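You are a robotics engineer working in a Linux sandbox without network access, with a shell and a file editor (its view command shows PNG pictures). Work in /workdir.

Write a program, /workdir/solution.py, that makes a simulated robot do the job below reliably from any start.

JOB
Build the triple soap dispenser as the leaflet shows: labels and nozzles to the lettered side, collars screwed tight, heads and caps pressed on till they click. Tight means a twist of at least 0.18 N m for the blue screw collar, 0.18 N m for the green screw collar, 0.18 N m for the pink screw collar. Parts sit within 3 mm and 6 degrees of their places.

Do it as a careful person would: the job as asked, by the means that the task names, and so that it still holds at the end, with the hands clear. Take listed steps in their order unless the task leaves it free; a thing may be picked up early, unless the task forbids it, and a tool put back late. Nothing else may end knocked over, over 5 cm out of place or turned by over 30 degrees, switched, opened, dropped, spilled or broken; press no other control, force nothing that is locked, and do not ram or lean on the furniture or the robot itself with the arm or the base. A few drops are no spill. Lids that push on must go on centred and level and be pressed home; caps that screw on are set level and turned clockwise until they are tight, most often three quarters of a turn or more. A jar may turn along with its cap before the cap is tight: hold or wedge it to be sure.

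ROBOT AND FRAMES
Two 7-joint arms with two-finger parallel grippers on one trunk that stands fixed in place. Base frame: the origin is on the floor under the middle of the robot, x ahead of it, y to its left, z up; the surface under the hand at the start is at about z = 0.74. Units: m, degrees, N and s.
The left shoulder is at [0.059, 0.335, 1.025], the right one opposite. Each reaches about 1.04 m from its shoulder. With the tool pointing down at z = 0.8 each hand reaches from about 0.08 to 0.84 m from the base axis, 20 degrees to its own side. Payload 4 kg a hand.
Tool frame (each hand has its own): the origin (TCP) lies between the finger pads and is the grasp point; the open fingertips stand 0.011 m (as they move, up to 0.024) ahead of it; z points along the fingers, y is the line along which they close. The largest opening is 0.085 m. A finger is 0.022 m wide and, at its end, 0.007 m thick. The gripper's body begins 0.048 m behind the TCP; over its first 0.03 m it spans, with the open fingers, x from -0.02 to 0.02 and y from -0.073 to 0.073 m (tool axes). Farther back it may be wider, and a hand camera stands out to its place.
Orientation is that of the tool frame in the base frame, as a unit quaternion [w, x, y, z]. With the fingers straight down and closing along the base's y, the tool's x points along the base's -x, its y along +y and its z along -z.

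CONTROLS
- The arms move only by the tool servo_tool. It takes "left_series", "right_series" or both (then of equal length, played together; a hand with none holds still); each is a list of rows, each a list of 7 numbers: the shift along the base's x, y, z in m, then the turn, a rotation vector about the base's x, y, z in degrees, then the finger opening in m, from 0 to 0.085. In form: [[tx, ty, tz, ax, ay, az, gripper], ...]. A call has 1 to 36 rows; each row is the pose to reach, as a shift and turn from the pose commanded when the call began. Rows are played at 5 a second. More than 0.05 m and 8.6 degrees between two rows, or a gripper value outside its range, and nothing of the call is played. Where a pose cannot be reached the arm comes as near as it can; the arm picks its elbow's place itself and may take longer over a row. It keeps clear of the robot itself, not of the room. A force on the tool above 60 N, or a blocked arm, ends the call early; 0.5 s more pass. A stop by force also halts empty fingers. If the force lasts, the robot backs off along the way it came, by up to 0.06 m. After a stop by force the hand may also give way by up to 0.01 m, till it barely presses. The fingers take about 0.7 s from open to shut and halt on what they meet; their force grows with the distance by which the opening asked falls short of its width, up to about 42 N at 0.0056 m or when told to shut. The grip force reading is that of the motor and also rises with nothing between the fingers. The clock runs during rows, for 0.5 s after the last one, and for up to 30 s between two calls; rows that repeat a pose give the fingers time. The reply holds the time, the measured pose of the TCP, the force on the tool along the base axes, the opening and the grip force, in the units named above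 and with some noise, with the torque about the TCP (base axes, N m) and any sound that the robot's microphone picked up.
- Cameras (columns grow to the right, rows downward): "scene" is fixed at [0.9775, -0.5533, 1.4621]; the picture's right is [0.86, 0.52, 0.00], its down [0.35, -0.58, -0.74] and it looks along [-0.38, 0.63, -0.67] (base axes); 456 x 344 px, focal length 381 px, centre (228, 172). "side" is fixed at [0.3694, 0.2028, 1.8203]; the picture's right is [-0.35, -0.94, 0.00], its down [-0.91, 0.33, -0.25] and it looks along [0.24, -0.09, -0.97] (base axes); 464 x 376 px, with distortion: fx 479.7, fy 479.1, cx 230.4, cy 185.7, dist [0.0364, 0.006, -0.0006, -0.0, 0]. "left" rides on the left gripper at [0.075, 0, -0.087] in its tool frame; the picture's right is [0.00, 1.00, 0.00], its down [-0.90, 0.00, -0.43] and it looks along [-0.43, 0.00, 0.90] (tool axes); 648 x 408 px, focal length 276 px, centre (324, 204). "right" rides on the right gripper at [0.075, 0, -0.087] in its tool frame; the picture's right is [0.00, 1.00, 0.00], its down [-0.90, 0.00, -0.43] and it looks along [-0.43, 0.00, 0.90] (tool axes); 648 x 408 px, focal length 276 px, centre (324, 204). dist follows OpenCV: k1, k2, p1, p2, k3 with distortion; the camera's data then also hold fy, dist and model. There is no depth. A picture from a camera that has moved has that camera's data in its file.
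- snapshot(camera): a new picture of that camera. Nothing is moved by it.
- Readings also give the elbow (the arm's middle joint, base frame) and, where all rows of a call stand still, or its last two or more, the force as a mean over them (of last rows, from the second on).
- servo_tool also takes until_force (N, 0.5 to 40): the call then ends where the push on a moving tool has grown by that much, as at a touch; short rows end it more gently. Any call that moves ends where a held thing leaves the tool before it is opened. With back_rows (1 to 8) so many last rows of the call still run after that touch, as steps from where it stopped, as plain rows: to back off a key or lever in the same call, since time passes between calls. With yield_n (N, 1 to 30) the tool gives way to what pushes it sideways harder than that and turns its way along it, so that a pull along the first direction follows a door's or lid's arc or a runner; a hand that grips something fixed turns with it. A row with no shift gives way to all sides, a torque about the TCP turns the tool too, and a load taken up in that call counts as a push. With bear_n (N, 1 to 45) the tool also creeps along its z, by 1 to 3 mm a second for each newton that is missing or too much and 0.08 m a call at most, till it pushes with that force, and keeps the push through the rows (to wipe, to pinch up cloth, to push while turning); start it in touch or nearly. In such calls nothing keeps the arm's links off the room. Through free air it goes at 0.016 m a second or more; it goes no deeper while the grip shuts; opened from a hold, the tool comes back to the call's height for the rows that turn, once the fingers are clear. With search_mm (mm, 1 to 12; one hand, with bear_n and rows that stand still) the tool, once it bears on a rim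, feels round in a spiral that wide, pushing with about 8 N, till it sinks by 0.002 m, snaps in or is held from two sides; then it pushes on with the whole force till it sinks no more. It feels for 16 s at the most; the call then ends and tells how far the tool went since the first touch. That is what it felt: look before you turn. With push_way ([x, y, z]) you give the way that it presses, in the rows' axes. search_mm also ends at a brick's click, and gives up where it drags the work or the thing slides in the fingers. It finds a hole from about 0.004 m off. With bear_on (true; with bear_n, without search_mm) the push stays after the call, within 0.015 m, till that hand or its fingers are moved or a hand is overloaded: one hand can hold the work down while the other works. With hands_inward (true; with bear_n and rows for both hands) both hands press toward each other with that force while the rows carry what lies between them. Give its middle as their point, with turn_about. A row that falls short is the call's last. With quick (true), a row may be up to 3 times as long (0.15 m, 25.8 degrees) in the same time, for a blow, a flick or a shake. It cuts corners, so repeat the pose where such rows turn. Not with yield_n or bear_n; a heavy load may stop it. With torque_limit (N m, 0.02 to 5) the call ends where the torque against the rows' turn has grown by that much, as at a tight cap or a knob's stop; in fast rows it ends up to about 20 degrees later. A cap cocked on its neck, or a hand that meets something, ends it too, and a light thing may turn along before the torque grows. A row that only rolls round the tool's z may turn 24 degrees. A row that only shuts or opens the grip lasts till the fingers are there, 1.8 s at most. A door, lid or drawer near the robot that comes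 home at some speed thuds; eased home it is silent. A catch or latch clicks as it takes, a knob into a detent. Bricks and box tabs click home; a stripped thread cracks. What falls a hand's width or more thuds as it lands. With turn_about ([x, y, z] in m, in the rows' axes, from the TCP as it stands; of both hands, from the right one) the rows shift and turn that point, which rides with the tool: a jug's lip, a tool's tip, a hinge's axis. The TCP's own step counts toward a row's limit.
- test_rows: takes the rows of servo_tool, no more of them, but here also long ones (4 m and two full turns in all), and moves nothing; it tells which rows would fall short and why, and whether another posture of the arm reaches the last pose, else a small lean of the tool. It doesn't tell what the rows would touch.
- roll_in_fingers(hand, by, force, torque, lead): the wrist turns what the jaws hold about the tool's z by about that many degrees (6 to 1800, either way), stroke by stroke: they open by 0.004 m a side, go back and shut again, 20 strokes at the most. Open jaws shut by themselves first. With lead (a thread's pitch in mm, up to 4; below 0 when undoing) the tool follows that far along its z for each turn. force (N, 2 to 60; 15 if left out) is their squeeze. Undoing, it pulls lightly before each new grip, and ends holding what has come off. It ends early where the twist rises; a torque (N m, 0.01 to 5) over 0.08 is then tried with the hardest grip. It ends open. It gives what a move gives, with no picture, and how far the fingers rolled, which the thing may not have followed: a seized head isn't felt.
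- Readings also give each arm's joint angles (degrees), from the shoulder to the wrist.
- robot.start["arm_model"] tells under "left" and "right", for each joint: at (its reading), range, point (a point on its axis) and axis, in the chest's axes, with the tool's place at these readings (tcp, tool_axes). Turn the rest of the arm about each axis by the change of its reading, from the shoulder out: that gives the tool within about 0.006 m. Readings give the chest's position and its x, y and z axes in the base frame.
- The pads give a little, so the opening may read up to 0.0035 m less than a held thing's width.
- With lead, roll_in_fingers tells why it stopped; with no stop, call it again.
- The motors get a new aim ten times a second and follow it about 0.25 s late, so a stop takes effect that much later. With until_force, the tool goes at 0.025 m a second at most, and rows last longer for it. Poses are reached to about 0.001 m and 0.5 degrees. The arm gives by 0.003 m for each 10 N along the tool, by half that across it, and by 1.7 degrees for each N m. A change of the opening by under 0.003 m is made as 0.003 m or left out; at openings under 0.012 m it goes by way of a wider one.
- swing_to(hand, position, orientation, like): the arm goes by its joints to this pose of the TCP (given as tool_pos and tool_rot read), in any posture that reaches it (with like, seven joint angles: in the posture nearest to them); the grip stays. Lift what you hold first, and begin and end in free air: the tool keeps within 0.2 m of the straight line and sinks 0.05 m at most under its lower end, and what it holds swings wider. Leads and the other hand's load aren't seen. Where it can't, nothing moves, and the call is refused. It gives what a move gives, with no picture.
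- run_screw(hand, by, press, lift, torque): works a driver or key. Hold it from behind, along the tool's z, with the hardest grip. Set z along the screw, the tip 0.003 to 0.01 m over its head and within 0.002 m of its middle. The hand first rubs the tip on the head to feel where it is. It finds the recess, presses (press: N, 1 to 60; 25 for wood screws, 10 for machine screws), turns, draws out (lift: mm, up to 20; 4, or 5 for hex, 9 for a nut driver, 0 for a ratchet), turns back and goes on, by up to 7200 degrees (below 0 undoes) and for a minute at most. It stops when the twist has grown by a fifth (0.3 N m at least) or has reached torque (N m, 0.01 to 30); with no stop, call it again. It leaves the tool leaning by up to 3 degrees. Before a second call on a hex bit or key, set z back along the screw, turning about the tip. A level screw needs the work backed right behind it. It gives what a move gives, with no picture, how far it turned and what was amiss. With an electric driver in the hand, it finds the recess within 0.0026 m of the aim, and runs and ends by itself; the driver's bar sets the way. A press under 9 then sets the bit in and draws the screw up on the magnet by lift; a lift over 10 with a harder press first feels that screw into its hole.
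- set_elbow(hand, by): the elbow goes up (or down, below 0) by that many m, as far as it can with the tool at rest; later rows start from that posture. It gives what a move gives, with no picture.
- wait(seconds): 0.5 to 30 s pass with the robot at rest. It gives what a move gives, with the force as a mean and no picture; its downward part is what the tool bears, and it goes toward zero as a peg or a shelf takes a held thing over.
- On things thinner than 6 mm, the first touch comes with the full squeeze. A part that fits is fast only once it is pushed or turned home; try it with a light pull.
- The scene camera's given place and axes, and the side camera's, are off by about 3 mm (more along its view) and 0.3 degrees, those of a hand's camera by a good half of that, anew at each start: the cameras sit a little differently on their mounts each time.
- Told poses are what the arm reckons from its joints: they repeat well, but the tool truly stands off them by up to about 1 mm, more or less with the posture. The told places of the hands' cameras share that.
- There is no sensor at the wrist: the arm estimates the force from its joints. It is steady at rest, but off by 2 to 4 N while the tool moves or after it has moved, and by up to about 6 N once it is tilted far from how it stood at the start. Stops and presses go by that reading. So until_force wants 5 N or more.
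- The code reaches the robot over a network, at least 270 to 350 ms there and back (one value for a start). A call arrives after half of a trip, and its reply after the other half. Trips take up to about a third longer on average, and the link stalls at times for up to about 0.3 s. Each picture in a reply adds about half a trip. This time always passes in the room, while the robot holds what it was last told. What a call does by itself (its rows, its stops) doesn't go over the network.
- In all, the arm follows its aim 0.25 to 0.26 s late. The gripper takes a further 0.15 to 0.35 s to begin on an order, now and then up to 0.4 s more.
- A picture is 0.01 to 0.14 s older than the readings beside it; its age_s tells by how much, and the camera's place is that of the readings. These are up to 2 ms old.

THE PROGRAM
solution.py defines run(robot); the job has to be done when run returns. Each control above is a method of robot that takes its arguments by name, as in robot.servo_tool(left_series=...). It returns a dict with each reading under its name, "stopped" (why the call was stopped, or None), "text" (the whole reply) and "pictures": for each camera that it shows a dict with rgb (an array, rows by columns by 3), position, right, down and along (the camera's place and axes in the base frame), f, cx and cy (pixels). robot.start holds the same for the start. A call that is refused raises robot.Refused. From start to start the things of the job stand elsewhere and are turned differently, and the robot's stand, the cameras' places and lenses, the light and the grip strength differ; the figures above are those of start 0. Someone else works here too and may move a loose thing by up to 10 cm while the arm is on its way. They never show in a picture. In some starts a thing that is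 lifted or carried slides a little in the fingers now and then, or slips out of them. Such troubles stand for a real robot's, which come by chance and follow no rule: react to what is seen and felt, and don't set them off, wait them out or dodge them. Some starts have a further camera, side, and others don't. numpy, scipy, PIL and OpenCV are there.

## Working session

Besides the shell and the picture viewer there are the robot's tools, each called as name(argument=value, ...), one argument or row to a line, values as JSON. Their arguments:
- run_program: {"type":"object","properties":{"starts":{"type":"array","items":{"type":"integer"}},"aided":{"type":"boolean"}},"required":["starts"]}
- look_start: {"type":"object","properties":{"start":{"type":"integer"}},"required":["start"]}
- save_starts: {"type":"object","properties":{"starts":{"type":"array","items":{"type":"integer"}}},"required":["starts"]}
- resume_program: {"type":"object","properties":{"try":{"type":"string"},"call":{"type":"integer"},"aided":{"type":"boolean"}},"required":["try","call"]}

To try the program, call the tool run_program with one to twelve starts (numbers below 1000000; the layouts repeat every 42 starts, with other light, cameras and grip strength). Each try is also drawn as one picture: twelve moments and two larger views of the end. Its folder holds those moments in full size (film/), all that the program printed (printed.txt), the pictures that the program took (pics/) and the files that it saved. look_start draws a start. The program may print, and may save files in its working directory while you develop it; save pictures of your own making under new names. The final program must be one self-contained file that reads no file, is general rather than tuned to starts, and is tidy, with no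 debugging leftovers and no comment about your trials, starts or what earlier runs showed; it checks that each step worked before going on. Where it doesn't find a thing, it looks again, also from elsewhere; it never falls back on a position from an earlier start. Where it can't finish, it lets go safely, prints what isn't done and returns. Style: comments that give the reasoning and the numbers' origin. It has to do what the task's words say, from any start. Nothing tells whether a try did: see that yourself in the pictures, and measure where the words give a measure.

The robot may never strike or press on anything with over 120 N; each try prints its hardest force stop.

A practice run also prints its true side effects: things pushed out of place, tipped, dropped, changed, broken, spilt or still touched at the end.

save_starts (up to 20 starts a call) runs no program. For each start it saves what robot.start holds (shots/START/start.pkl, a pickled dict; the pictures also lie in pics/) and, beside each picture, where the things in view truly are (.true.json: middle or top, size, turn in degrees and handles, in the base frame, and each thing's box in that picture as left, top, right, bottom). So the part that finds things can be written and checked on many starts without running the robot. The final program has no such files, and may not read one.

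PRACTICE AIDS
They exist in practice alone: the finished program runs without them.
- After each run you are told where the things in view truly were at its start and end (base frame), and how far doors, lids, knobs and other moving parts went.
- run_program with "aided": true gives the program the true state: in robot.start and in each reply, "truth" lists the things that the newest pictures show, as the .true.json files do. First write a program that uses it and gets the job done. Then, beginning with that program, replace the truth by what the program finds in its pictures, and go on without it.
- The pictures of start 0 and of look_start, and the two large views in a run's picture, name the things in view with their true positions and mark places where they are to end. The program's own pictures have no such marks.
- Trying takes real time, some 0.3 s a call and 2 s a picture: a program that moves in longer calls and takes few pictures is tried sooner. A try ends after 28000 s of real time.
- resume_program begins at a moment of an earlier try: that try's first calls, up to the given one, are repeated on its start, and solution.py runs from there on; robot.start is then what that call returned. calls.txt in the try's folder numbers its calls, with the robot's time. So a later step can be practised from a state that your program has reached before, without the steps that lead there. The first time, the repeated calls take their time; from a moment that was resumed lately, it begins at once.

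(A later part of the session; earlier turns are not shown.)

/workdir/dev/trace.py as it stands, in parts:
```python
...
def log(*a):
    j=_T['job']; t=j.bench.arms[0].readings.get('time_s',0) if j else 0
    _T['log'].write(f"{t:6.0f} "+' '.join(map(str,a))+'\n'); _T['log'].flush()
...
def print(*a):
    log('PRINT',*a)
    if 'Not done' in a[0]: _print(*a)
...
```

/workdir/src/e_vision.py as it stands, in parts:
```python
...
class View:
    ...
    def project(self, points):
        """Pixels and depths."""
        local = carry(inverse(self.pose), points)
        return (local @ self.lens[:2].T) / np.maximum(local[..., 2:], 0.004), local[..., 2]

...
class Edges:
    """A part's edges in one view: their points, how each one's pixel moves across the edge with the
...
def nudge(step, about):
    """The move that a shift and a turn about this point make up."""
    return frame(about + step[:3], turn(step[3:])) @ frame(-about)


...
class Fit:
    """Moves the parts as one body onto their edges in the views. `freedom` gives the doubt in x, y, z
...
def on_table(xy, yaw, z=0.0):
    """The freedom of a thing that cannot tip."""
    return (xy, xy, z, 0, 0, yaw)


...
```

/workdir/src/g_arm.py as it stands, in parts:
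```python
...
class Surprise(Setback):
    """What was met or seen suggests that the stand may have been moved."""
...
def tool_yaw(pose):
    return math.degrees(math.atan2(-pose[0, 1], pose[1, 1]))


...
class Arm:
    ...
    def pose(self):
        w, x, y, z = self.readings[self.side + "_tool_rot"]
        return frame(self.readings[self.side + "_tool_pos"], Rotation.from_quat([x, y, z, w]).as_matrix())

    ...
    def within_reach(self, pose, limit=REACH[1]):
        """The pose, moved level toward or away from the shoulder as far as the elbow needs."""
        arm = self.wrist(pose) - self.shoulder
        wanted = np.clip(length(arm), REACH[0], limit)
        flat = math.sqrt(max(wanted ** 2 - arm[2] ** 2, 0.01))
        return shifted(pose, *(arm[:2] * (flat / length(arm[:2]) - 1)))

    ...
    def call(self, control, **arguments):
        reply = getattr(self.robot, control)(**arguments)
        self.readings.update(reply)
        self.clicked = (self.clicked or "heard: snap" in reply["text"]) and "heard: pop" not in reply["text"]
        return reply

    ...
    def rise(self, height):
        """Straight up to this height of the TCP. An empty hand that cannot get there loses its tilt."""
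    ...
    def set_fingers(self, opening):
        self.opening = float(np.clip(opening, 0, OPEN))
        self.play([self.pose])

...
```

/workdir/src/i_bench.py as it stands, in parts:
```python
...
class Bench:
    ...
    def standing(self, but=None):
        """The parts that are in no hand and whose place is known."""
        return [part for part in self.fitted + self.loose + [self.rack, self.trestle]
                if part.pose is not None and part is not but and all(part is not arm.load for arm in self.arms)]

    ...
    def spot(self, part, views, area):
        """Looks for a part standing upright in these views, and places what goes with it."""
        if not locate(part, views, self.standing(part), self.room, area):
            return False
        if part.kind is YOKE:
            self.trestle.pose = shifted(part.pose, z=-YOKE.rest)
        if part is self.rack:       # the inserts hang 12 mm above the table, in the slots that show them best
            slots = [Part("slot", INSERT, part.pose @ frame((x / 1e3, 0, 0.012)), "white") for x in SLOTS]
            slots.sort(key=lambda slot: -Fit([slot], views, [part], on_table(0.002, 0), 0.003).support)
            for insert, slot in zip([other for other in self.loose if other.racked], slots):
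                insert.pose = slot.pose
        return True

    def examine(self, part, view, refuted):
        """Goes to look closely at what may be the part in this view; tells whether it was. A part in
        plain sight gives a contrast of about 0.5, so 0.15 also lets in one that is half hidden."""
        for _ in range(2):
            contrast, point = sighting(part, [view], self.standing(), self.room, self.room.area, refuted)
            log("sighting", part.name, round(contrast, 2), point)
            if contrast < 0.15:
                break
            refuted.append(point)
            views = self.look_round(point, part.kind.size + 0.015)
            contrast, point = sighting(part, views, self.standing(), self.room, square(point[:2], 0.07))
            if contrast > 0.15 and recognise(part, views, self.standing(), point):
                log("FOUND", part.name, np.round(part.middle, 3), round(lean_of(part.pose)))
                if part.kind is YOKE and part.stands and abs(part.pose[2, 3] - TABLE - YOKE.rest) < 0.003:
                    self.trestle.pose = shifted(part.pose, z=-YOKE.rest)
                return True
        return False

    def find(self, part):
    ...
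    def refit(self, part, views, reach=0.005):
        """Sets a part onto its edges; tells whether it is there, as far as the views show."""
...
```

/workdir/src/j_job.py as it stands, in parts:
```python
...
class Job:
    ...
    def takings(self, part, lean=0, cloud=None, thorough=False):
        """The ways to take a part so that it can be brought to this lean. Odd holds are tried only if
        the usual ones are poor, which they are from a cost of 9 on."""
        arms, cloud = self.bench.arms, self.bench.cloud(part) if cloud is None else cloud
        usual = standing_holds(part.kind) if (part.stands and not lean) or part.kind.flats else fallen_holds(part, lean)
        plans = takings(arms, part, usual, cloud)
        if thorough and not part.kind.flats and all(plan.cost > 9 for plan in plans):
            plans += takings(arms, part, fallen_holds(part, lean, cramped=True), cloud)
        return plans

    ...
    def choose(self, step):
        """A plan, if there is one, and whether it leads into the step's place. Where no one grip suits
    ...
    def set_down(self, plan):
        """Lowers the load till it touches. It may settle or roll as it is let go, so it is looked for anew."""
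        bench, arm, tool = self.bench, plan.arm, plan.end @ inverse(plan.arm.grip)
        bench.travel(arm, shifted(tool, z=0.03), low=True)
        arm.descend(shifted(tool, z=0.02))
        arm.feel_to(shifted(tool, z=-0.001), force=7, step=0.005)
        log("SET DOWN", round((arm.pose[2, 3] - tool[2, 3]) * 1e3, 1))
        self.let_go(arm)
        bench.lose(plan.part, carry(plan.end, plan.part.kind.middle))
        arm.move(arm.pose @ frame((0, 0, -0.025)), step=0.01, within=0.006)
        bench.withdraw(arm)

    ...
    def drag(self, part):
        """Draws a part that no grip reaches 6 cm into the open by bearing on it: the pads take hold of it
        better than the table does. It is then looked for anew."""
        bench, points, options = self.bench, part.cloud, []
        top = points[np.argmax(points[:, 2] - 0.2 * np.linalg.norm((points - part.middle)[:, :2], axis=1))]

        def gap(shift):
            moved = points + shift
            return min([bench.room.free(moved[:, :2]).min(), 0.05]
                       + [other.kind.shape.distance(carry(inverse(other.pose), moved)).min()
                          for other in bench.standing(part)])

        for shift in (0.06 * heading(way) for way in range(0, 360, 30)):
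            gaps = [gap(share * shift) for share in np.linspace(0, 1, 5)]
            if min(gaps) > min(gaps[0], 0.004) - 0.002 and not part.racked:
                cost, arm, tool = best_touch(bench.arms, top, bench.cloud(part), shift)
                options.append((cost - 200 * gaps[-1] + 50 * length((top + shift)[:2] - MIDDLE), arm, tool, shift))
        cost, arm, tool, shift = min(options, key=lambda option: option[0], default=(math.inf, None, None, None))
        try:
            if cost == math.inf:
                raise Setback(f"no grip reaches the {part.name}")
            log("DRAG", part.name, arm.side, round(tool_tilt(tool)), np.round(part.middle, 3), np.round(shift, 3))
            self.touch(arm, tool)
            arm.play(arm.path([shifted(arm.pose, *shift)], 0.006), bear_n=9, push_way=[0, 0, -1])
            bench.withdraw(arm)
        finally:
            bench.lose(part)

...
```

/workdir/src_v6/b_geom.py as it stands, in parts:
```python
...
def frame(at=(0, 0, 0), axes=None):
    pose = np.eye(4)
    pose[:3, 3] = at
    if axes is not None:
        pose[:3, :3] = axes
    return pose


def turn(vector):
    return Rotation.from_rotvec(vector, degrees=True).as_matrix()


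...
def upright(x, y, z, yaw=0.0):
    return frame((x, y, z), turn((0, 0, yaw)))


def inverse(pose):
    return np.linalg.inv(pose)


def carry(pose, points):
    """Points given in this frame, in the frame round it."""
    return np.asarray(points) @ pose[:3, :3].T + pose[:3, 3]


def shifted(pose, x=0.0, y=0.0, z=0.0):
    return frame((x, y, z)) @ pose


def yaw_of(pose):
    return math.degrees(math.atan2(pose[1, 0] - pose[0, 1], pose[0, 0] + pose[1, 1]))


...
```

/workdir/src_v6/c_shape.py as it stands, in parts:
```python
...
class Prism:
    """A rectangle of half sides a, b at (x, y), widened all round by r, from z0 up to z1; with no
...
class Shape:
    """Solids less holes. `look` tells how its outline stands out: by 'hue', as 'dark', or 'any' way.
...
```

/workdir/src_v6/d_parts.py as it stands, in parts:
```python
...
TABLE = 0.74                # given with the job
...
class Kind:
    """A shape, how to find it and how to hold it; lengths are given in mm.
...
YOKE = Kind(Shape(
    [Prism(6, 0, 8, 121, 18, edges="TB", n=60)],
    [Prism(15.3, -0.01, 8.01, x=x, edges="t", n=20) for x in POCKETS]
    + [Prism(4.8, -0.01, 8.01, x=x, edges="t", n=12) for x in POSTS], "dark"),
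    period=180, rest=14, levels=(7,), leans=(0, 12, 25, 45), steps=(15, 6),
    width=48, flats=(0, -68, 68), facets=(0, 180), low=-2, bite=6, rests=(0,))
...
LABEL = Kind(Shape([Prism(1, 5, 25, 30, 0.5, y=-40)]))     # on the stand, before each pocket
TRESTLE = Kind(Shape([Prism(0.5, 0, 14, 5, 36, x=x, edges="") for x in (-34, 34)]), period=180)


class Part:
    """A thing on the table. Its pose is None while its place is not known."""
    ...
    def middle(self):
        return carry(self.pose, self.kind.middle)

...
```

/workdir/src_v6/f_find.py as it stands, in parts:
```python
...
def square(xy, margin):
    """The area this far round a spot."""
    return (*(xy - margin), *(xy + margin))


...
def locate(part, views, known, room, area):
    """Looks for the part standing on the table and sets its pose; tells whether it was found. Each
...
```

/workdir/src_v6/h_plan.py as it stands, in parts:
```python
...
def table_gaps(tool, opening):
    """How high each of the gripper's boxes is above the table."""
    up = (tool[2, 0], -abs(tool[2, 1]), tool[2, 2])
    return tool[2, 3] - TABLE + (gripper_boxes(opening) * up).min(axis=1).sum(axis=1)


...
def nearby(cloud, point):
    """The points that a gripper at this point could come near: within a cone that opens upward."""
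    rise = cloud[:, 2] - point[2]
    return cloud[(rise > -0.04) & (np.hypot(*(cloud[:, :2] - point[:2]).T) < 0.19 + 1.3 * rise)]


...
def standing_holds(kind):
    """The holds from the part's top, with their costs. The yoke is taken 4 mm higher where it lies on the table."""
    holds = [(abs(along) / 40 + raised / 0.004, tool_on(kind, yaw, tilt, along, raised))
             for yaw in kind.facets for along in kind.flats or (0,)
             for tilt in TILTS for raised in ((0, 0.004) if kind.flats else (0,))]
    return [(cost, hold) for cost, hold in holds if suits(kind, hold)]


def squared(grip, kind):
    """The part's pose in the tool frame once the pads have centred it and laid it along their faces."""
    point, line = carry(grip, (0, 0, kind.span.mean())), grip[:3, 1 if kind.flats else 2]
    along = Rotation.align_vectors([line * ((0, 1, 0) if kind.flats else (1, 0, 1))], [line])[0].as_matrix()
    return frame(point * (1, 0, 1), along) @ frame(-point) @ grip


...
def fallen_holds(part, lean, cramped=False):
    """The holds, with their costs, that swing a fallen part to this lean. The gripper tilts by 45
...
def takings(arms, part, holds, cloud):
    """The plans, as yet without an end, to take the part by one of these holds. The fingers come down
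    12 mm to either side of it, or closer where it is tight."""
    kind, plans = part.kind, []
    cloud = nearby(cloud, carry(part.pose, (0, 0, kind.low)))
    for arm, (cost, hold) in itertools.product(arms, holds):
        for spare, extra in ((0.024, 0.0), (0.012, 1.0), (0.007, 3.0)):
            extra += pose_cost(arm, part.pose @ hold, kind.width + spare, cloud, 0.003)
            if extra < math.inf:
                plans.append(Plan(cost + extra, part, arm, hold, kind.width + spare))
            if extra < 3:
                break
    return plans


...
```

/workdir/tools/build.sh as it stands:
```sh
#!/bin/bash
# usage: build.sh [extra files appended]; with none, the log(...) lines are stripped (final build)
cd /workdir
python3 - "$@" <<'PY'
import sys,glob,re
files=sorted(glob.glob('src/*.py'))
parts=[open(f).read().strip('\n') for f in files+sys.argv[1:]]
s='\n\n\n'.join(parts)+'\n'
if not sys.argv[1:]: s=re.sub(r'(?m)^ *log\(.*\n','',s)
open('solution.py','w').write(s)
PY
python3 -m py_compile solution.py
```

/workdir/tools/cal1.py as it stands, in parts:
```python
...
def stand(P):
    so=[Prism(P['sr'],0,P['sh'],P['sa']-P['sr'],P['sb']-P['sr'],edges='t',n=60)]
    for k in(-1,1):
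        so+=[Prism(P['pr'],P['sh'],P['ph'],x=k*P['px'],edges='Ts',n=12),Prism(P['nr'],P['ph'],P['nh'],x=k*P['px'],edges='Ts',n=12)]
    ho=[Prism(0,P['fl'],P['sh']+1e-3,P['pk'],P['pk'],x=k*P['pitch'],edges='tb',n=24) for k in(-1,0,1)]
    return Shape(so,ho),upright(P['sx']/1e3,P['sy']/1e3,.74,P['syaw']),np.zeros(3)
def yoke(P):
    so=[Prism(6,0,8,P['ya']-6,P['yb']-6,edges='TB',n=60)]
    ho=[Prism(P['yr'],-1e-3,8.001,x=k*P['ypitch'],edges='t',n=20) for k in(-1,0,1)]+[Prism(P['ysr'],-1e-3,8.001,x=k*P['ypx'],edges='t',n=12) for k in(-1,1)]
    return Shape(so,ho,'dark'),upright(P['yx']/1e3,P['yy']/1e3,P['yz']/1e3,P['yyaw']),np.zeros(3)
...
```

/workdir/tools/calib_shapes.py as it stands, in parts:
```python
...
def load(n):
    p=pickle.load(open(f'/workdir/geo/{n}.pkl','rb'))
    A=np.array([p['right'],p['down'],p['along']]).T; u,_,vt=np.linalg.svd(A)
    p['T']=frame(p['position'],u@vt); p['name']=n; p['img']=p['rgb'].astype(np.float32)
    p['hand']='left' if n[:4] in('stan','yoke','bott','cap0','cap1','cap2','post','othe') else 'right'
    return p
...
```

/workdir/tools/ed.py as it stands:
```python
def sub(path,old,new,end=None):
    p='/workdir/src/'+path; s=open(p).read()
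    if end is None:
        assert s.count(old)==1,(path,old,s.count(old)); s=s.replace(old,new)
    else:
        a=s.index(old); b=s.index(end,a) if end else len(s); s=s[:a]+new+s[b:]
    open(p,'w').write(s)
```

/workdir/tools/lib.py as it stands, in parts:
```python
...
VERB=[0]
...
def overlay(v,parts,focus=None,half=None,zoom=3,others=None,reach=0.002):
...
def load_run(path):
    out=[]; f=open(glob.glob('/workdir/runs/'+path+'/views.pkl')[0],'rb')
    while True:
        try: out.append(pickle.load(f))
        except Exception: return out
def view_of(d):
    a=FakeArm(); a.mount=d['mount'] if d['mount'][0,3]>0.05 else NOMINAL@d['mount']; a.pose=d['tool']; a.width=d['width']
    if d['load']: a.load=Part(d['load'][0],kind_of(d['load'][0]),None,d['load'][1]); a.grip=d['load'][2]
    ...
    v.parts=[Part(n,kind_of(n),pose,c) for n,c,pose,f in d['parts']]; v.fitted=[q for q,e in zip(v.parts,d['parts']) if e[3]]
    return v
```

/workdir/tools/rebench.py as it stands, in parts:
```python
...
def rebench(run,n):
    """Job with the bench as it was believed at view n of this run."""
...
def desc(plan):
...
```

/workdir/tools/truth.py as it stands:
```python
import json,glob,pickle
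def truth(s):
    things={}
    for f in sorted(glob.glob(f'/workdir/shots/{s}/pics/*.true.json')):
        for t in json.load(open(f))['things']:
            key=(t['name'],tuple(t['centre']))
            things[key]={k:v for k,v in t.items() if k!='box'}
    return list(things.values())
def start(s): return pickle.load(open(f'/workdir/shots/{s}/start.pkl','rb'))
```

```bash
cd /workdir && cat src/f_fallen.py src/c_shape.py; cat tools/mkresume.py; cat dev/stopafter.py
```

```text
# ------------------------------------------------------------------------------------------------
# Finding a thing that has fallen, whichever way up it lies
# ------------------------------------------------------------------------------------------------

def lookalikes(part, known):
    """The known things that show the part's colour too; all of them have black holes or shadows."""
    alike = [other for other in known if part.colour in (other.colour, "black")
             or (other.kind is BOTTLE and part.colour == "white")]
    labels = [Part("label", LABEL, stand.pose @ frame((x / 1e3, 0, 0))) for stand in known if stand.kind is STAND
              for colour, x in zip(COLOURS, POCKETS) if colour == part.colour]
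    return alike + labels


def sighting(part, views, known, room, area, refuted=()):
    """The point where the views show a patch of the part's colour that no known thing explains, and
    its contrast, from 0 to 1. It is taken to be low down unless the views agree on a higher place."""
    ground, alike, best = Ground(area, 0.004), lookalikes(part, known), (0.0, None)
    allowed = room.free(ground.xy) > -0.015
    for point in refuted:
        allowed &= np.linalg.norm(ground.xy - point[:2], axis=2) > 0.03
    for z in np.arange(0.01, 0.14, 0.015) if len(views) > 1 else [0.01]:
        filled = ground.footprints(views, lambda view: view.likeness(part.colour), [TABLE + z], alike)[0]
        inner, outer = (cv2.GaussianBlur(filled, (0, 0), spread * part.kind.girth / ground.cell)
                        for spread in (0.6, 2.4))
        contrast = (inner - outer) * allowed * (1 - 2 * z)
        peak = np.unravel_index(contrast.argmax(), contrast.shape)
        if contrast[peak] > best[0]:
            best = (float(contrast[peak]), np.array([*ground.xy[peak], TABLE + z]))
    return best


class Window:
    """One view round a point, on a small grid square to the line of sight: 1 where it shows the
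    part's colour, -1 where it does not, and about 0 where something else covers or explains it."""
    HALF = 48

    def __init__(self, view, part, known, middle, cell):
        self.eye = view.pose[:3, 3]
        self.axes = Rotation.align_vectors([middle - self.eye], [(0, 0, 1)])[0].as_matrix()
        self.scale = length(middle - self.eye) / cell
        rows, columns = np.mgrid[-self.HALF:self.HALF + 1, -self.HALF:self.HALF + 1] * cell
        points = middle + columns[..., None] * self.axes[:, 0] + rows[..., None] * self.axes[:, 1]
        pixels = view.project(points)[0]
        blurred = cv2.GaussianBlur(view.likeness(part.colour), (0, 0), 0.4 * view.lens[0, 0] / self.scale)
        likeness = view.sample(blurred, pixels)
        if part.kind is BOTTLE:         # its label is 36 mm wide
            likeness = cv2.morphologyEx(likeness, cv2.MORPH_CLOSE, disc(13))
        if part.kind is INSERT:         # only the lit half of its width is brighter than the table
            likeness = np.minimum(2.5 * likeness, 1)
        # What covers a cell is judged no lower than the middle, since the part cannot be under the table.
        share = np.clip((middle[2] - self.eye[2]) / (points[..., 2:] - self.eye[2]), 0.3, 1)
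        level = self.eye + (points - self.eye) * share
        self.free = (view.sample(view.open_pixels(lookalikes(part, known)), pixels)
                     * np.maximum(view.shows(level.reshape(-1, 3), known).reshape(rows.shape), likeness))
        self.votes = np.float32((2 * likeness - 1) * self.free - 0.1 * (1 - self.free))

    def cells(self, points):
        local = (points - self.eye) @ self.axes
        return np.float32(local[..., :2] * self.scale / local[..., 2:] + self.HALF)

    def outline(self, kind, pose):
        mask = np.zeros(self.votes.shape, np.float32)
        for s in kind.shape.solids:
            cv2.fillConvexPoly(mask, cv2.convexHull(np.int32(16 * self.cells(carry(pose, s.corners)))), 1, shift=4)
        return mask

    def tally(self, kind, pose):
        """For each cell, the votes within the part's outline if that were centred there."""
        return cv2.filter2D(self.votes, -1, self.outline(kind, pose)[20:-20, 20:-20], borderType=cv2.BORDER_CONSTANT)


def rough_poses(part, views, known, point, count=8):
    """The unlike poses near this point whose outlines take in most of the part's colour."""
    kind, ranked, poses = part.kind, [], []
    windows = [Window(view, part, known, point, kind.size / 20) for view in views]
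    shifts = np.stack(np.mgrid[-13:14, -13:14, -8:9], axis=-1).reshape(-1, 3) * kind.size / 16
    cells = [window.cells(point + shifts)[None] for window in windows]
    step, spin = kind.steps
    for lean in kind.leans:
        ways = np.linspace(0, 360, max(1, round(360 * math.sin(math.radians(lean)) / step)), endpoint=False)
        for way, about in itertools.product(ways, np.arange(0, kind.outline_period, spin) if kind.period else [0]):
            pose = frame(point, turn((0, 0, way)) @ turn((0, lean, 0)) @ turn((0, 0, about))) @ frame(-kind.middle)
            votes = sum(cv2.remap(window.tally(kind, pose), at, None, cv2.INTER_LINEAR)[0]
                        for window, at in zip(windows, cells))
            votes[carry(pose, kind.cloud)[:, 2].min() + shifts[:, 2] < TABLE - kind.size / 16] = -np.inf
            ranked.append((votes.max(), shifted(pose, *shifts[votes.argmax()])))
    for _, pose in sorted(ranked, key=lambda entry: -entry[0]):
        if len(poses) < count and all(length(turn_between(pose, other)) > 1.2 * step for other in poses):
            poses.append(pose)
    return poses


def bore_shows(part, views):
    """From -1 to 1: whether the ends that face the cameras are open at the foot and shut at the top,
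    as a cap's are. Its bore is half as bright as the face round it, or less."""
    marks, ring = [], np.array([heading(angle) for angle in range(0, 360, 30)])
    for view, (z, sign) in itertools.product(views, ((0, -1), (part.kind.shape.height, 1))):
        way = view.pose[:3, 3] - part.middle
        if sign * way @ part.pose[:3, 2] > 0.4 * length(way):
            circles = (view.project(carry(part.pose, r * ring + (0, 0, z)))[0] for r in (0.002, 0.0072))
            bore, face = (np.median(view.sample(view.rgb, circle[None])) for circle in circles)
            marks.append(sign * np.clip(4 * bore / (face + 0.01) - 3, -1, 1))
    return sum(marks) / max(len(marks), 1)


def unsupported(part, known):
    """By how much over 2 mm the part would be sunk into the table, or clear of all that could bear it."""
    gap = part.cloud[:, 2].min() - TABLE
    if gap > 0.002 and known:
        gap = min(gap, KDTree(np.concatenate([other.cloud for other in known])).query(part.cloud)[0].min())
    return max(0.0, abs(gap) - 0.002)


def recognise(part, views, known, point):
    """Looks for the part near this point and sets its pose; tells whether it was found. Outlines
    hardly tell top from bottom, so the best of them are fitted to the edges both ways up. The edges
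    decide; how well the colour fills the outline, a cap's bore and the want of support break ties."""
    kind = part.kind
    point = carry(rough_poses(part, views, known, point)[0], kind.middle)
    poses = rough_poses(part, views, known, point)
    poses += [pose @ frame(2 * kind.middle, turn((0, 180, 0))) for pose in poses[:3] if kind is not YOKE]
    windows = [Window(view, part, known, point, kind.size / 20) for view in views]
    turns, fits = np.divide(kind.steps, 2)[[0, 0, 1]] * (1, 1, bool(kind.period)), []
    for pose in poses:
        trial = part.at(pose)
        for reach in (max(kind.size / 7, 0.003), 0.003):
            fit = Fit([trial], views, known, (reach, reach, reach, *turns), reach, trial.pose @ frame(kind.middle))
        masks = [window.outline(kind, trial.pose) for window in windows]
        fill = (sum((mask * window.votes).sum() for mask, window in zip(masks, windows))
                / max(sum((mask * window.free).sum() for mask, window in zip(masks, windows)), 1))
        bore = bore_shows(trial, views) if kind is CAP else 0.0
        fits.append((fit.support + fill / 4 + bore / 8 - unsupported(trial, known) / 0.02, fit, fill, trial.pose))
    fits.sort(key=lambda entry: -entry[0])
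    score, fit, fill, pose = fits[0]
    log(part.name, [(round(float(a), 2), round(b.support, 2), b.count, round(float(c), 2), round(lean_of(p))) for a, b, c, p in fits[:4]])
    if min(score, fit.support) < 0.45 or fit.support * fit.count < 45 or fill < -0.4:
        return False
    part.pose = settled(part.at(pose), views, known, fit.support)
    return True


def settled(part, views, known, support):
    """A free fit is off by up to 4 degrees and 2 mm. So the part is taken to stand upright, and to
    touch the table, where the edges allow that."""
    if lean_of(part.pose) < 12:
        trial = part.at(upright(*part.middle, yaw_of(part.pose)) @ frame(-part.kind.middle))
        fit = Fit([trial], views, known, on_table(0.002, 3 if part.kind.period else 0, 0.002), 0.002)
        if fit.support > support - 0.08:
            part = trial
    gap = part.cloud[:, 2].min() - TABLE
    if gap < 0.003:
        part.pose = shifted(part.pose, z=-gap)
        Fit([part], views, known, on_table(0.002, 0), 0.002)
    return part.pose
# ------------------------------------------------------------------------------------------------
# Shapes: every part is a few upright prisms. The same model serves for seeing and for clearance.
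# ------------------------------------------------------------------------------------------------

class Prism:
    """A rectangle of half sides a, b at (x, y), widened all round by r, from z0 up to z1; with no
    rectangle it is a cylinder. Sizes are given in mm. `edges` names the edges that show well
    enough to fit on: t(op), b(ottom), s(ides), in capitals if only where they form the outline
    or, of a hole, only from beneath. They are sampled at about n points a ring."""

    def __init__(self, r, z0, z1, a=0.0, b=0.0, x=0.0, y=0.0, edges="TBS", n=28):
        self.r, self.z0, self.z1 = r / 1e3, z0 / 1e3, z1 / 1e3
        self.half, self.mid = np.array([a, b]) / 1e3, np.array([x, y]) / 1e3
        self.edges, self.side_count = edges, max(2, n // 4)
        self.ring, self.out = self.ring_of(n)
        rounding = [self.r * heading(angle)[:2] for angle in range(15, 360, 30)]
        self.corners = np.array([[*(self.mid + np.sign(point) * self.half + point), z]
                                 for point in rounding for z in (self.z0, self.z1)])

    def ring_of(self, n):
        """About n points round the cross-section, with their outward normals."""
        points, normals = [], []
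        if not self.half.any():
            normals = [heading(360 * k / n)[:2] for k in range(n)]
            points = [self.r * normal for normal in normals]
        else:
            for side in range(4):
                normal, along = heading(90 * side)[:2], heading(90 * side + 90)[:2]
                reach, span = self.half[side % 2], self.half[1 - side % 2]
                count = max(1, round(n * span / self.half.sum() / 2))
                for k in range(count):
                    points.append(normal * (reach + self.r) + along * span * ((2 * k + 1) / count - 1) * 0.94)
                    normals.append(normal)
        return np.array(points) + self.mid, np.array(normals)

    def flat_distance(self, xy):
        """Signed distance from the cross-section."""
        d = np.abs(xy - self.mid) - self.half
        return np.linalg.norm(np.maximum(d, 0), axis=-1) + np.minimum(d.max(axis=-1), 0) - self.r

    def distance(self, points):
        flat = self.flat_distance(points[..., :2])
        up = np.maximum(self.z0 - points[..., 2], points[..., 2] - self.z1)
        return np.hypot(np.maximum(flat, 0), np.maximum(up, 0)) + np.minimum(np.maximum(flat, up), 0)

    def side_lines(self, eye):
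        """The two upright lines where the wall turns away from the eye: foot points and normals."""
        to_eye = eye[:2] - self.mid
        lines = []
        for sign in (1, -1):
            corner = np.zeros(2)
            for _ in range(3):
                way = to_eye - corner
                spread = math.acos(min(1.0, self.r / max(length(way), 1e-6)))
                normal = heading(math.degrees(math.atan2(way[1], way[0]) + sign * spread))[:2]
                corner = np.sign(normal) * self.half
            lines.append((self.mid + corner + self.r * normal, normal))
        return lines


class Shape:
    """Solids less holes. `look` tells how its outline stands out: by 'hue', as 'dark', or 'any' way.
    Edges behind the shape `blind` are not used."""

    def __init__(self, solids, holes=(), look="any", blind=None):
        self.solids, self.holes, self.look, self.blind = solids, holes, look, blind
        self.height = max(s.z1 for s in solids)
        self.radius = max(length(np.abs(s.mid) + s.half) + s.r for s in solids)

    def distance(self, points):
        return np.min([s.distance(points) for s in self.solids], axis=0)

    def surface(self, spacing=0.005):
        """Points all over the tops and walls, to keep the gripper away from."""
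        points = []
        for s in self.solids:
            rim = s.ring_of(math.ceil((8 * s.half.sum() + 2 * math.pi * s.r) / spacing) + 4)[0]
            for z in np.linspace(s.z0, s.z1, math.ceil((s.z1 - s.z0) / spacing) + 1):
                points.append(np.column_stack([rim, np.full(len(rim), z)]))
            x, y = (np.arange(-size, size, spacing) + spacing / 2 for size in s.half + s.r)
            top = np.stack(np.meshgrid(x + s.mid[0], y + s.mid[1], s.z1), axis=-1).reshape(-1, 3)
            points.append(top[s.flat_distance(top[:, :2]) < 0])
        points = np.concatenate(points)
        for h in self.holes:
            points = points[h.distance(points) > 0]
        return points

    def blocks(self, points, eye, beyond=0.0):
        """Whether the shape lies between each point and the eye, or up to `beyond` times as far
        behind the point. All in the shape's frame."""
        way = eye - points
        rise = np.where(np.abs(way[:, 2]) < 1e-9, 1e-9, way[:, 2])
        flat = np.maximum((way[:, :2] ** 2).sum(axis=1), 1e-12)
        skin = 0.0002       # so that a point on the surface is not hidden by that surface
        hit = np.zeros(len(points), bool)
        for s in self.solids:
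            ends = (np.array([[s.z0 + skin], [s.z1 - skin]]) - points[:, 2]) / rise
            nearest = ((s.mid - points[:, :2]) * way[:, :2]).sum(axis=1) / flat
            reach = (length(s.half) + s.r) / np.sqrt(flat)
            first = np.maximum(np.maximum(ends.min(axis=0), nearest - reach), -beyond)
            last = np.minimum(np.minimum(ends.max(axis=0), nearest + reach), 1.0)
            test = np.flatnonzero((last > first) & ~hit)
            if len(test):
                t = first[test] + np.linspace(0, 1, 11)[:, None] * (last - first)[test]
                along = points[test] + t[..., None] * way[test]
                inside = s.flat_distance(along[..., :2]) < -skin
                for h in self.holes:
                    if h.z0 < s.z1 and h.z1 > s.z0:
                        inside &= h.distance(along) > skin
                hit[test] = inside.any(axis=0)
        return hit

    def edges(self, eye):
        """Edge points as seen from the eye: place, direction across the edge (out of the solid or
        hole), whether it is a hole's, whether it is on the outline, and whether it is in sight. All in
        the shape's frame."""
        rows = []           # place, outward normal, tangent, of a hole, used on the outline only
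        for s in (*self.solids, *self.holes):
            hole = s in self.holes
            for letter in s.edges:
                if letter in "sS":
                    count = s.side_count
                    heights = s.z0 + (s.z1 - s.z0) * (np.arange(count) + 0.5) / count
                    for foot, normal in s.side_lines(eye):
                        rows.append(np.column_stack([np.tile(foot, (count, 1)), heights, np.tile(
                            [*normal, 0, 0, 0, 1, hole, letter == "S"], (count, 1))]))
                elif not (hole and letter == "B" and eye[2] > s.z0):
                    z, up = (s.z1, 1.0) if letter in "tT" else (s.z0, -1.0)
                    one, outline_only = np.ones(len(s.ring)), letter.isupper() and not hole
                    rows.append(np.column_stack([s.ring, z * one, s.out, (0 if hole else up) * one, -s.out[:, 1],
                                                 s.out[:, 0], 0 * one, hole * one, outline_only * one]))
        rows = np.concatenate(rows)
        points, outward, tangent = rows[:, :3], rows[:, 3:6], rows[:, 6:9]
        hole, outline_only = rows[:, 9] > 0, rows[:, 10] > 0
        across = np.cross(tangent, eye - points)
        across /= np.maximum(np.linalg.norm(across, axis=1, keepdims=True), 1e-9)
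        across *= np.where((across * outward).sum(axis=1) < 0, -1.0, 1.0)[:, None]
        outline = ~self.blocks(points + 0.0008 * across, eye, beyond=2.0) & ~hole
        seen = ~self.blocks(points, eye) & (outline | ~outline_only)
        if self.blind:
            seen &= ~self.blind.blocks(points, eye)
        return points, across, hole, outline, seen
# usage: mkresume.py RUN view_n [upset]  -> dev/resume.py (append after dev/trace.py)
exec(open('/workdir/tools/rebench.py').read())
import base64,zlib
run,n=sys.argv[1],int(sys.argv[2])
job,b,D=rebench(run,n)
st=start(int(run.split('start')[-1])%42)
room={k:v for k,v in b.room.__dict__.items() if k!='ground'}
state=dict(room=room,parts=D[n]['parts'],load=D[n]['load'],side=D[n]['side'],mounts={a.side:a.mount for a in b.arms},
           model=st['arm_model'],pictures={k:{q:v for q,v in p.items() if q!='rgb'} for k,p in st['pictures'].items()},upset=len(sys.argv)>3)
blob=base64.b64encode(zlib.compress(pickle.dumps(state))).decode()
open('/workdir/dev/resume.py','w').write(f'''import base64,zlib
_S=pickle.loads(zlib.decompress(base64.b64decode("{blob}")))
class _Rob:
    def __init__(s,r):
        s.r=r; s.start=dict(r.wait(seconds=0.5)); s.start['arm_model']=_S['model']; s.start['pictures']=_S['pictures']
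        s.start.setdefault('chest position',[0,0,1.0249])
    def __getattr__(s,k): return getattr(s.r,k)
def _survey(b):
    job=_T['job']
    b.room=Room.__new__(Room); b.room.__dict__.update(_S['room']); b.room.ground=Ground((0.12,-0.75,1.15,0.75),0.005)
    pool=b.loose+[b.stand,b.rack,b.trestle]
    for a in b.arms: a.mount=_S['mounts'][a.side]
    for name,colour,pose,fitted in _S['parts']:
        p=next(p for p in pool if p.name==name and p.pose is None); p.pose=pose; p.front_known=True
        if fitted and p is not b.stand:
            b.loose.remove(p); b.fitted.append(p); p.racked=False
            step=job.to_do()[0]; step.done=True; step.plan=Plan(0,p,b.arms[0],np.eye(4),0)
    if _S['load']:
        a=next(a for a in b.arms if a.side==_S['side'])
        a.load=next(p for p in b.loose if p.name==_S['load'][0] and p.pose is None); a.grip=a.seat=_S['load'][2]; a.opening=0.0; a.load.pose=a.pose@a.grip; a.load.racked=False
        job.in_hand=True
    for a in b.arms: a.look()
    job.upset=b.in_doubt=_S['upset']
    return True
Bench.survey=_survey
_run2=run
def run(robot): _run2(_Rob(robot))
''')
print(len(blob))
_ls=leaflet_steps
def leaflet_steps(): return _ls()[:4]
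```

```bash
cd /workdir && export OMP_NUM_THREADS=1 OPENBLAS_NUM_THREADS=1 && cat tools/rebench.py; cat > /tmp/tr.py <<'E'
exec(open('/workdir/tools/lib.py').read())
D=load_run('041_start153'); V=[view_of(D[n]) for n in (99,100,105,106)]
def K(a=5,b=35,h=14,x=34,cb=6,ch=8): return Kind(Shape([Prism(0.5,0,h,a-.5,b-.5,x=s*x,edges="TB") for s in (-1,1)]+[Prism(0.5,0,ch,x-a,cb-.5,edges="TB")],look="hue"),period=180,levels=(2,12))
job_room=None
exec(open('/workdir/tools/rebench.py').read().split("exec(open")[0])
best=None
for xy in [(0.51,0.24),(0.52,0.22),(0.5,0.26),(0.5,0.22),(0.52,0.26)]:
  for yaw in range(50,130,10):
    p=Part('r',K(),upright(*xy,TABLE,yaw),'wood'); f=Fit([p],V,[],on_table(0.01,6),0.015)
    if not best or f.support>best[0]: best=(f.support,p.pose)
print(best[0],best[1][:3,3],yaw_of(best[1]))
par=dict(a=5,b=35,h=14,x=34,cb=6,ch=8); pose=best[1]
def sc(par):
    p=Part('r',K(**par),pose,'wood'); Fit([p],V,[],on_table(0.002,1),0.002)
    e=[Edges(p,v,0.002,[]) for v in V]; o=np.concatenate([x.off for x in e]); return np.exp(-o**2/2).mean(),p
for it in range(3):
    for k in par:
        r=[(sc({**par,k:par[k]+d})[0],par[k]+d) for d in (-2,-1,-.5,0,.5,1,2)]; par[k]=max(r)[1]
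    s,p=sc(par); pose=p.pose; print(par,s)
cv2.imwrite('view/held.png',np.hstack([overlay(v,[p],p.middle,90,3) for v in V[1::2]]))
E
python3 /tmp/tr.py
```

```text
exec(open('/workdir/tools/lib.py').read())
class Rob:
    Refused=KeyError
    def __init__(s,st): s.start=st
def rebench(run,n):
    """Job with the bench as it was believed at view n of this run."""
    D=load_run(run); job=Job(Rob(start(int(run.split('start')[-1])%42))); b=job.bench
    b.room=Room([view_of(d) for d in D if d['tag']=='survey'])
    pool=b.loose+[b.stand,b.rack,b.trestle]
    for name,colour,pose,fitted in D[n]['parts']:
        p=next(p for p in pool if p.name==name and p.pose is None); p.pose=pose; p.front_known=True
        if fitted and p is not b.stand: b.loose.remove(p); b.fitted.append(p); p.racked=False
    for a in b.arms:
        a.view=view_of([d for d in D[:n+1] if d['side']==a.side][-1]); a.mount=a.view.arm.mount; a.view.arm=a
        t=a.view.tool if a.side==D[n]['side'] else a.facing(PARK[a.side],160); x,y,z,w=Rotation.from_matrix(t[:3,:3]).as_quat()
        a.readings[a.side+'_tool_pos']=t[:3,3]; a.readings[a.side+'_tool_rot']=[w,x,y,z]
    return job,b,D
def desc(plan):
    if not plan: return None
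    p=plan.part; return f"{p.name} {plan.arm.side[0]} c{plan.cost:.0f} t{tool_tilt(p.pose@plan.hold):.0f}>{tool_tilt(plan.end@plan.hold):.0f} l{lean_of(p.pose):.0f}>{lean_of(plan.end):.0f}"
0.5459742546081543 [0.50269024 0.27502358 0.74      ] 81.85302639686927
{'a': 6, 'b': 34.5, 'h': 14, 'x': 34.5, 'cb': 6.5, 'ch': 7} 0.7105928323595879
{'a': 6, 'b': 34.5, 'h': 15, 'x': 34.5, 'cb': 6.5, 'ch': 7.5} 0.7250126668161152
{'a': 6, 'b': 34.0, 'h': 15, 'x': 34.5, 'cb': 6.5, 'ch': 7.5} 0.7364949470926134
```

View /workdir/view/held.png

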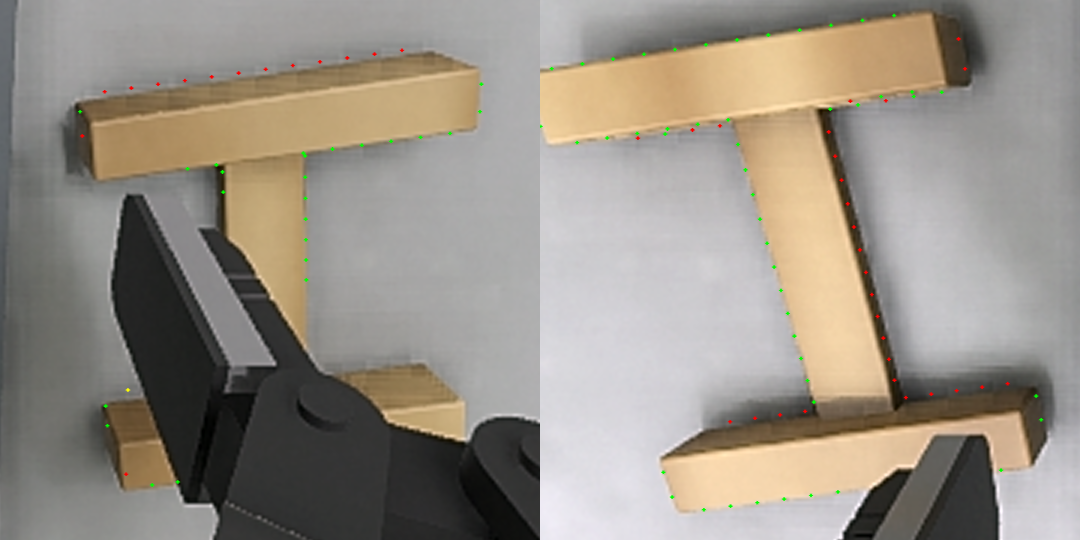

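```bash
cd /workdir && export OMP_NUM_THREADS=1 OPENBLAS_NUM_THREADS=1 && python3 - <<'E'
exec(open('/workdir/tools/ed.py').read())
sub('d_parts.py','''TRESTLE = Kind(Shape([Prism(0.5, 0, 14, 5, 36, x=x, edges="") for x in (-34, 34)]), period=180)
''','''TRESTLE = Kind(Shape(
    [Prism(0.5, 0, 14, 5.5, 33.5, x=x, edges="TB") for x in (-34, 34)] + [Prism(0.5, 0, 7, 28, 6, edges="TB")],
    look="hue"), period=180, levels=(2, 6))
''')
sub('h_plan.py','''def squared(grip, kind):''','''def leaning_holds(part):
    """The same for a yoke that leans on something: the fingers close along a level line, and go as
    deep as its lower edge."""
    kind, roll = part.kind, math.atan2(part.pose[2, 1], part.pose[2, 2])
    deeper = (0, 0, kind.width / 2 * abs(math.sin(roll)))
    level = frame(kind.middle, turn((-math.degrees(roll), 0, 0))) @ frame(-kind.middle - deeper)
    return [(cost, level @ hold) for cost, hold in standing_holds(kind)]


def squared(grip, kind):''')
sub('j_job.py','''        usual = standing_holds(part.kind) if (part.stands and not lean) or part.kind.flats else fallen_holds(part, lean)
        plans = takings(arms, part, usual, cloud)
        if thorough and not part.kind.flats and all(plan.cost > 9 for plan in plans):
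''','''        if part.kind is YOKE:
            return takings(arms, part, leaning_holds(part), cloud)
        usual = standing_holds(part.kind) if part.stands and not lean else fallen_holds(part, lean)
        plans = takings(arms, part, usual, cloud)
        if thorough and all(plan.cost > 9 for plan in plans):
''')
sub('j_job.py','''self.bench, plan.arm, plan.end @ inverse(plan.arm.grip)''','''self.bench, plan.arm, plan.end @ plan.hold''')
sub('i_bench.py','''                if part.kind is YOKE and part.stands and abs(part.pose[2, 3] - TABLE - YOKE.rest) < 0.003:
                    self.trestle.pose = shifted(part.pose, z=-YOKE.rest)
                return True
        return False
''','''                if part.kind is YOKE:
                    self.find_trestle(part, views)
                return True
        return False

    def find_trestle(self, yoke, views):
        """The yoke's rest may have been pushed by its fall, or moved along with it and hidden under it."""
        trestle, area = self.trestle, square(yoke.middle[:2], 0.17)
        seen = locate(trestle, views, self.standing(trestle), self.room, area) or self.refit(trestle, views, 0.008)
        if not seen and yoke.stands and abs(yoke.pose[2, 3] - TABLE - YOKE.rest) < 0.003:
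            trestle.pose = shifted(yoke.pose, z=-YOKE.rest)
''')
sub('j_job.py','''        top = points[np.argmax(points[:, 2] - 0.2 * np.linalg.norm((points - part.middle)[:, :2], axis=1))]
''','''        # High up and near its middle, but above its footing, so as not to drag what it leans on.
        overhang = KDTree(points[points[:, 2] < points[:, 2].min() + 0.002, :2]).query(points[:, :2])[0]
        top = points[np.argmax(points[:, 2] - overhang - 0.2 * np.linalg.norm((points - part.middle)[:, :2], axis=1))]
''')
E
cat > /tmp/t2.py <<'E'
exec(open('/workdir/tools/rebench.py').read())
VERB[0]=1; ims=[]
for n,vs in ((41,(38,39,40)),(99,(96,97,98))):
    job,b,D=rebench('041_start153',n); V=[view_of(D[k]) for k in vs]
    y=next(p for p in b.loose if p.kind is YOKE)
    t=time.time(); b.find_trestle(y,V); print(n,b.trestle.pose[:3,3],yaw_of(b.trestle.pose),time.time()-t)
    for s in job.steps[:3]: s.done=True
    plan,direct=job.choose(job.steps[3]); print(desc(plan),direct)
    if plan:
        tool=plan.part.pose@plan.hold; print(plan.opening,plan.hold[:3,3],tool[2,1],table_gaps(tool,0.048)[0],(plan.end@plan.hold)[2,1],table_gaps(plan.end@plan.hold,0.048)[0])
    v=V[0]; im=overlay(v,[y],zoom=1)
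    for q in v.project(b.trestle.cloud)[0]: cv2.circle(im,tuple(int(c) for c in q),1,(255,0,0),-1)
    ims.append(im)
cv2.imwrite('view/held.png',np.hstack(ims))
E
python3 /tmp/t2.py; grep -n "top face\|bottom\|def surface" -A0 src/c_shape.py
```

```text
     yoke rest 0.84 0.67 [0.381 0.189]
41 [0.38081014 0.18917115 0.74      ] 91.15503066802978 0.21403717994689941
yoke l c2 t0>-0 l21>21 False
0.07200000000000001 [-0.068       0.00190125  0.0104136 ] 2.800611273265083e-17 -0.0023534943108856586 -3.542639824740742e-18 0.0019999999999999775
     yoke rest 0.81 0.56 [0.501 0.277]
     yoke rest 0.49 0.2 [0.528 0.234]
99 [0.50141907 0.27715629 0.74      ] 81.99516780209092 0.31478118896484375
yoke l c5 t0>0 l0>0 True
0.07200000000000001 [ 6.8000000e-02 -4.3620594e-18  1.9400000e-02] 0.0 -0.0019999999157052605 -3.907631143247324e-15 0.09150000003590197
73:    def surface(self, spacing=0.005):
```

View /workdir/view/held.png

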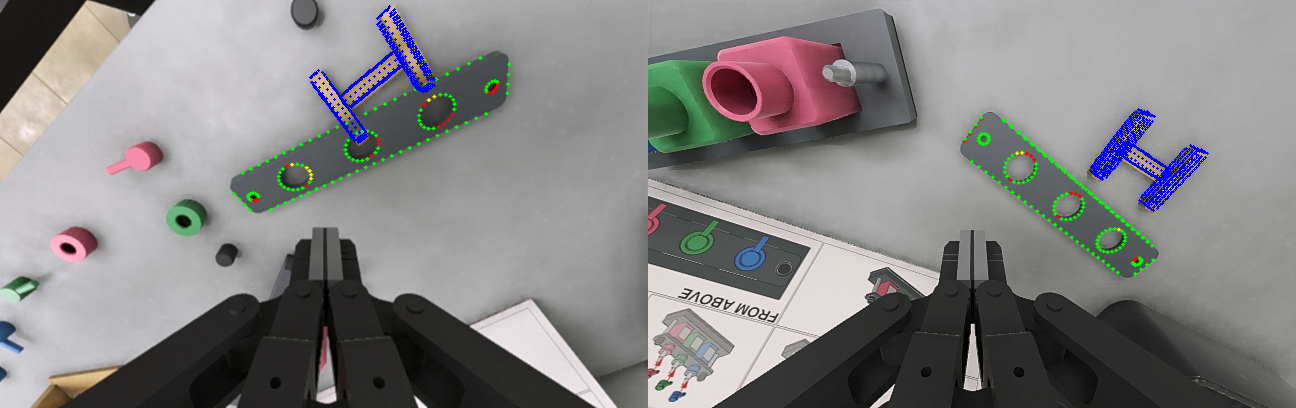

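```bash
cd /workdir && export OMP_NUM_THREADS=1 OPENBLAS_NUM_THREADS=1 && python3 - <<'E'
exec(open('/workdir/tools/ed.py').read())
sub('h_plan.py','''    cloud = nearby(cloud, carry(part.pose, (0, 0, kind.low)))
    for arm, (cost, hold) in itertools.product(arms, holds):
''','''    cloud = nearby(cloud, carry(part.pose, (0, 0, kind.low)))
    holds = [(cost, hold) for cost, hold in holds if table_gaps(part.pose @ hold, kind.width)[0] > 0]   # once closed
    for arm, (cost, hold) in itertools.product(arms, holds):
''')
E
python3 /tmp/t2.py | grep -v rest
cat > dev/dropyoke.py <<'E'
_travel=Bench.travel; _D={'done':False}
def _newtravel(self,arm,goal,low=False):
    if arm.load and arm.load.kind is YOKE and not _D['done']:
        _D['done']=True; rng=np.random.default_rng(int(abs(self.stand.pose[0,3])*1e6)); case=rng.integers(2)
        side=rng.choice((-1,1))*rng.uniform(0.018,0.042); along=rng.uniform(-0.04,0.04); yaw=rng.uniform(-12,12)
        base=shifted(arm.pose,z=rng.uniform(0.02,0.06)) if case==0 else goal
        if case: side*=rng.uniform(0.2,1.3)
        to=shifted(base,*(turn((0,0,tool_yaw(base)))@(along,side,0))); to=nudge(np.array([0,0,0,0,0,yaw]),to[:3,3])@to
        log('DROP case',case,round(side,3),round(along,3),round(yaw))
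        _travel(self,arm,arm.within_reach(to),True); arm.set_fingers(0.075); arm.call('wait',seconds=1.0); arm.rise(arm.pose[2,3]+0.04); arm.set_fingers(0)
        raise Surprise('dropped')
    _travel(self,arm,goal,low)
Bench.travel=_newtravel
E
tools/build.sh dev/trace.py dev/dropyoke.py dev/stopafter.py; cp -r src src_v7
```

```text
41 [0.38081014 0.18917115 0.74      ] 91.15503066802978 0.21249818801879883
yoke l c3 t0>-0 l21>21 False
0.07200000000000001 [-0.068       0.00334002  0.01414589] 2.800611273265083e-17 0.0016465053721647673 -3.542639824740742e-18 0.0019999999999999775
99 [0.50141907 0.27715629 0.74      ] 81.99516780209092 0.30865049362182617
yoke l c5 t0>0 l0>0 True
0.07200000000000001 [ 6.80000000e-02 -5.61567014e-18  2.34000000e-02] 0.0 0.002000000084294743 -3.907631143247324e-15 0.09550000003590198
```

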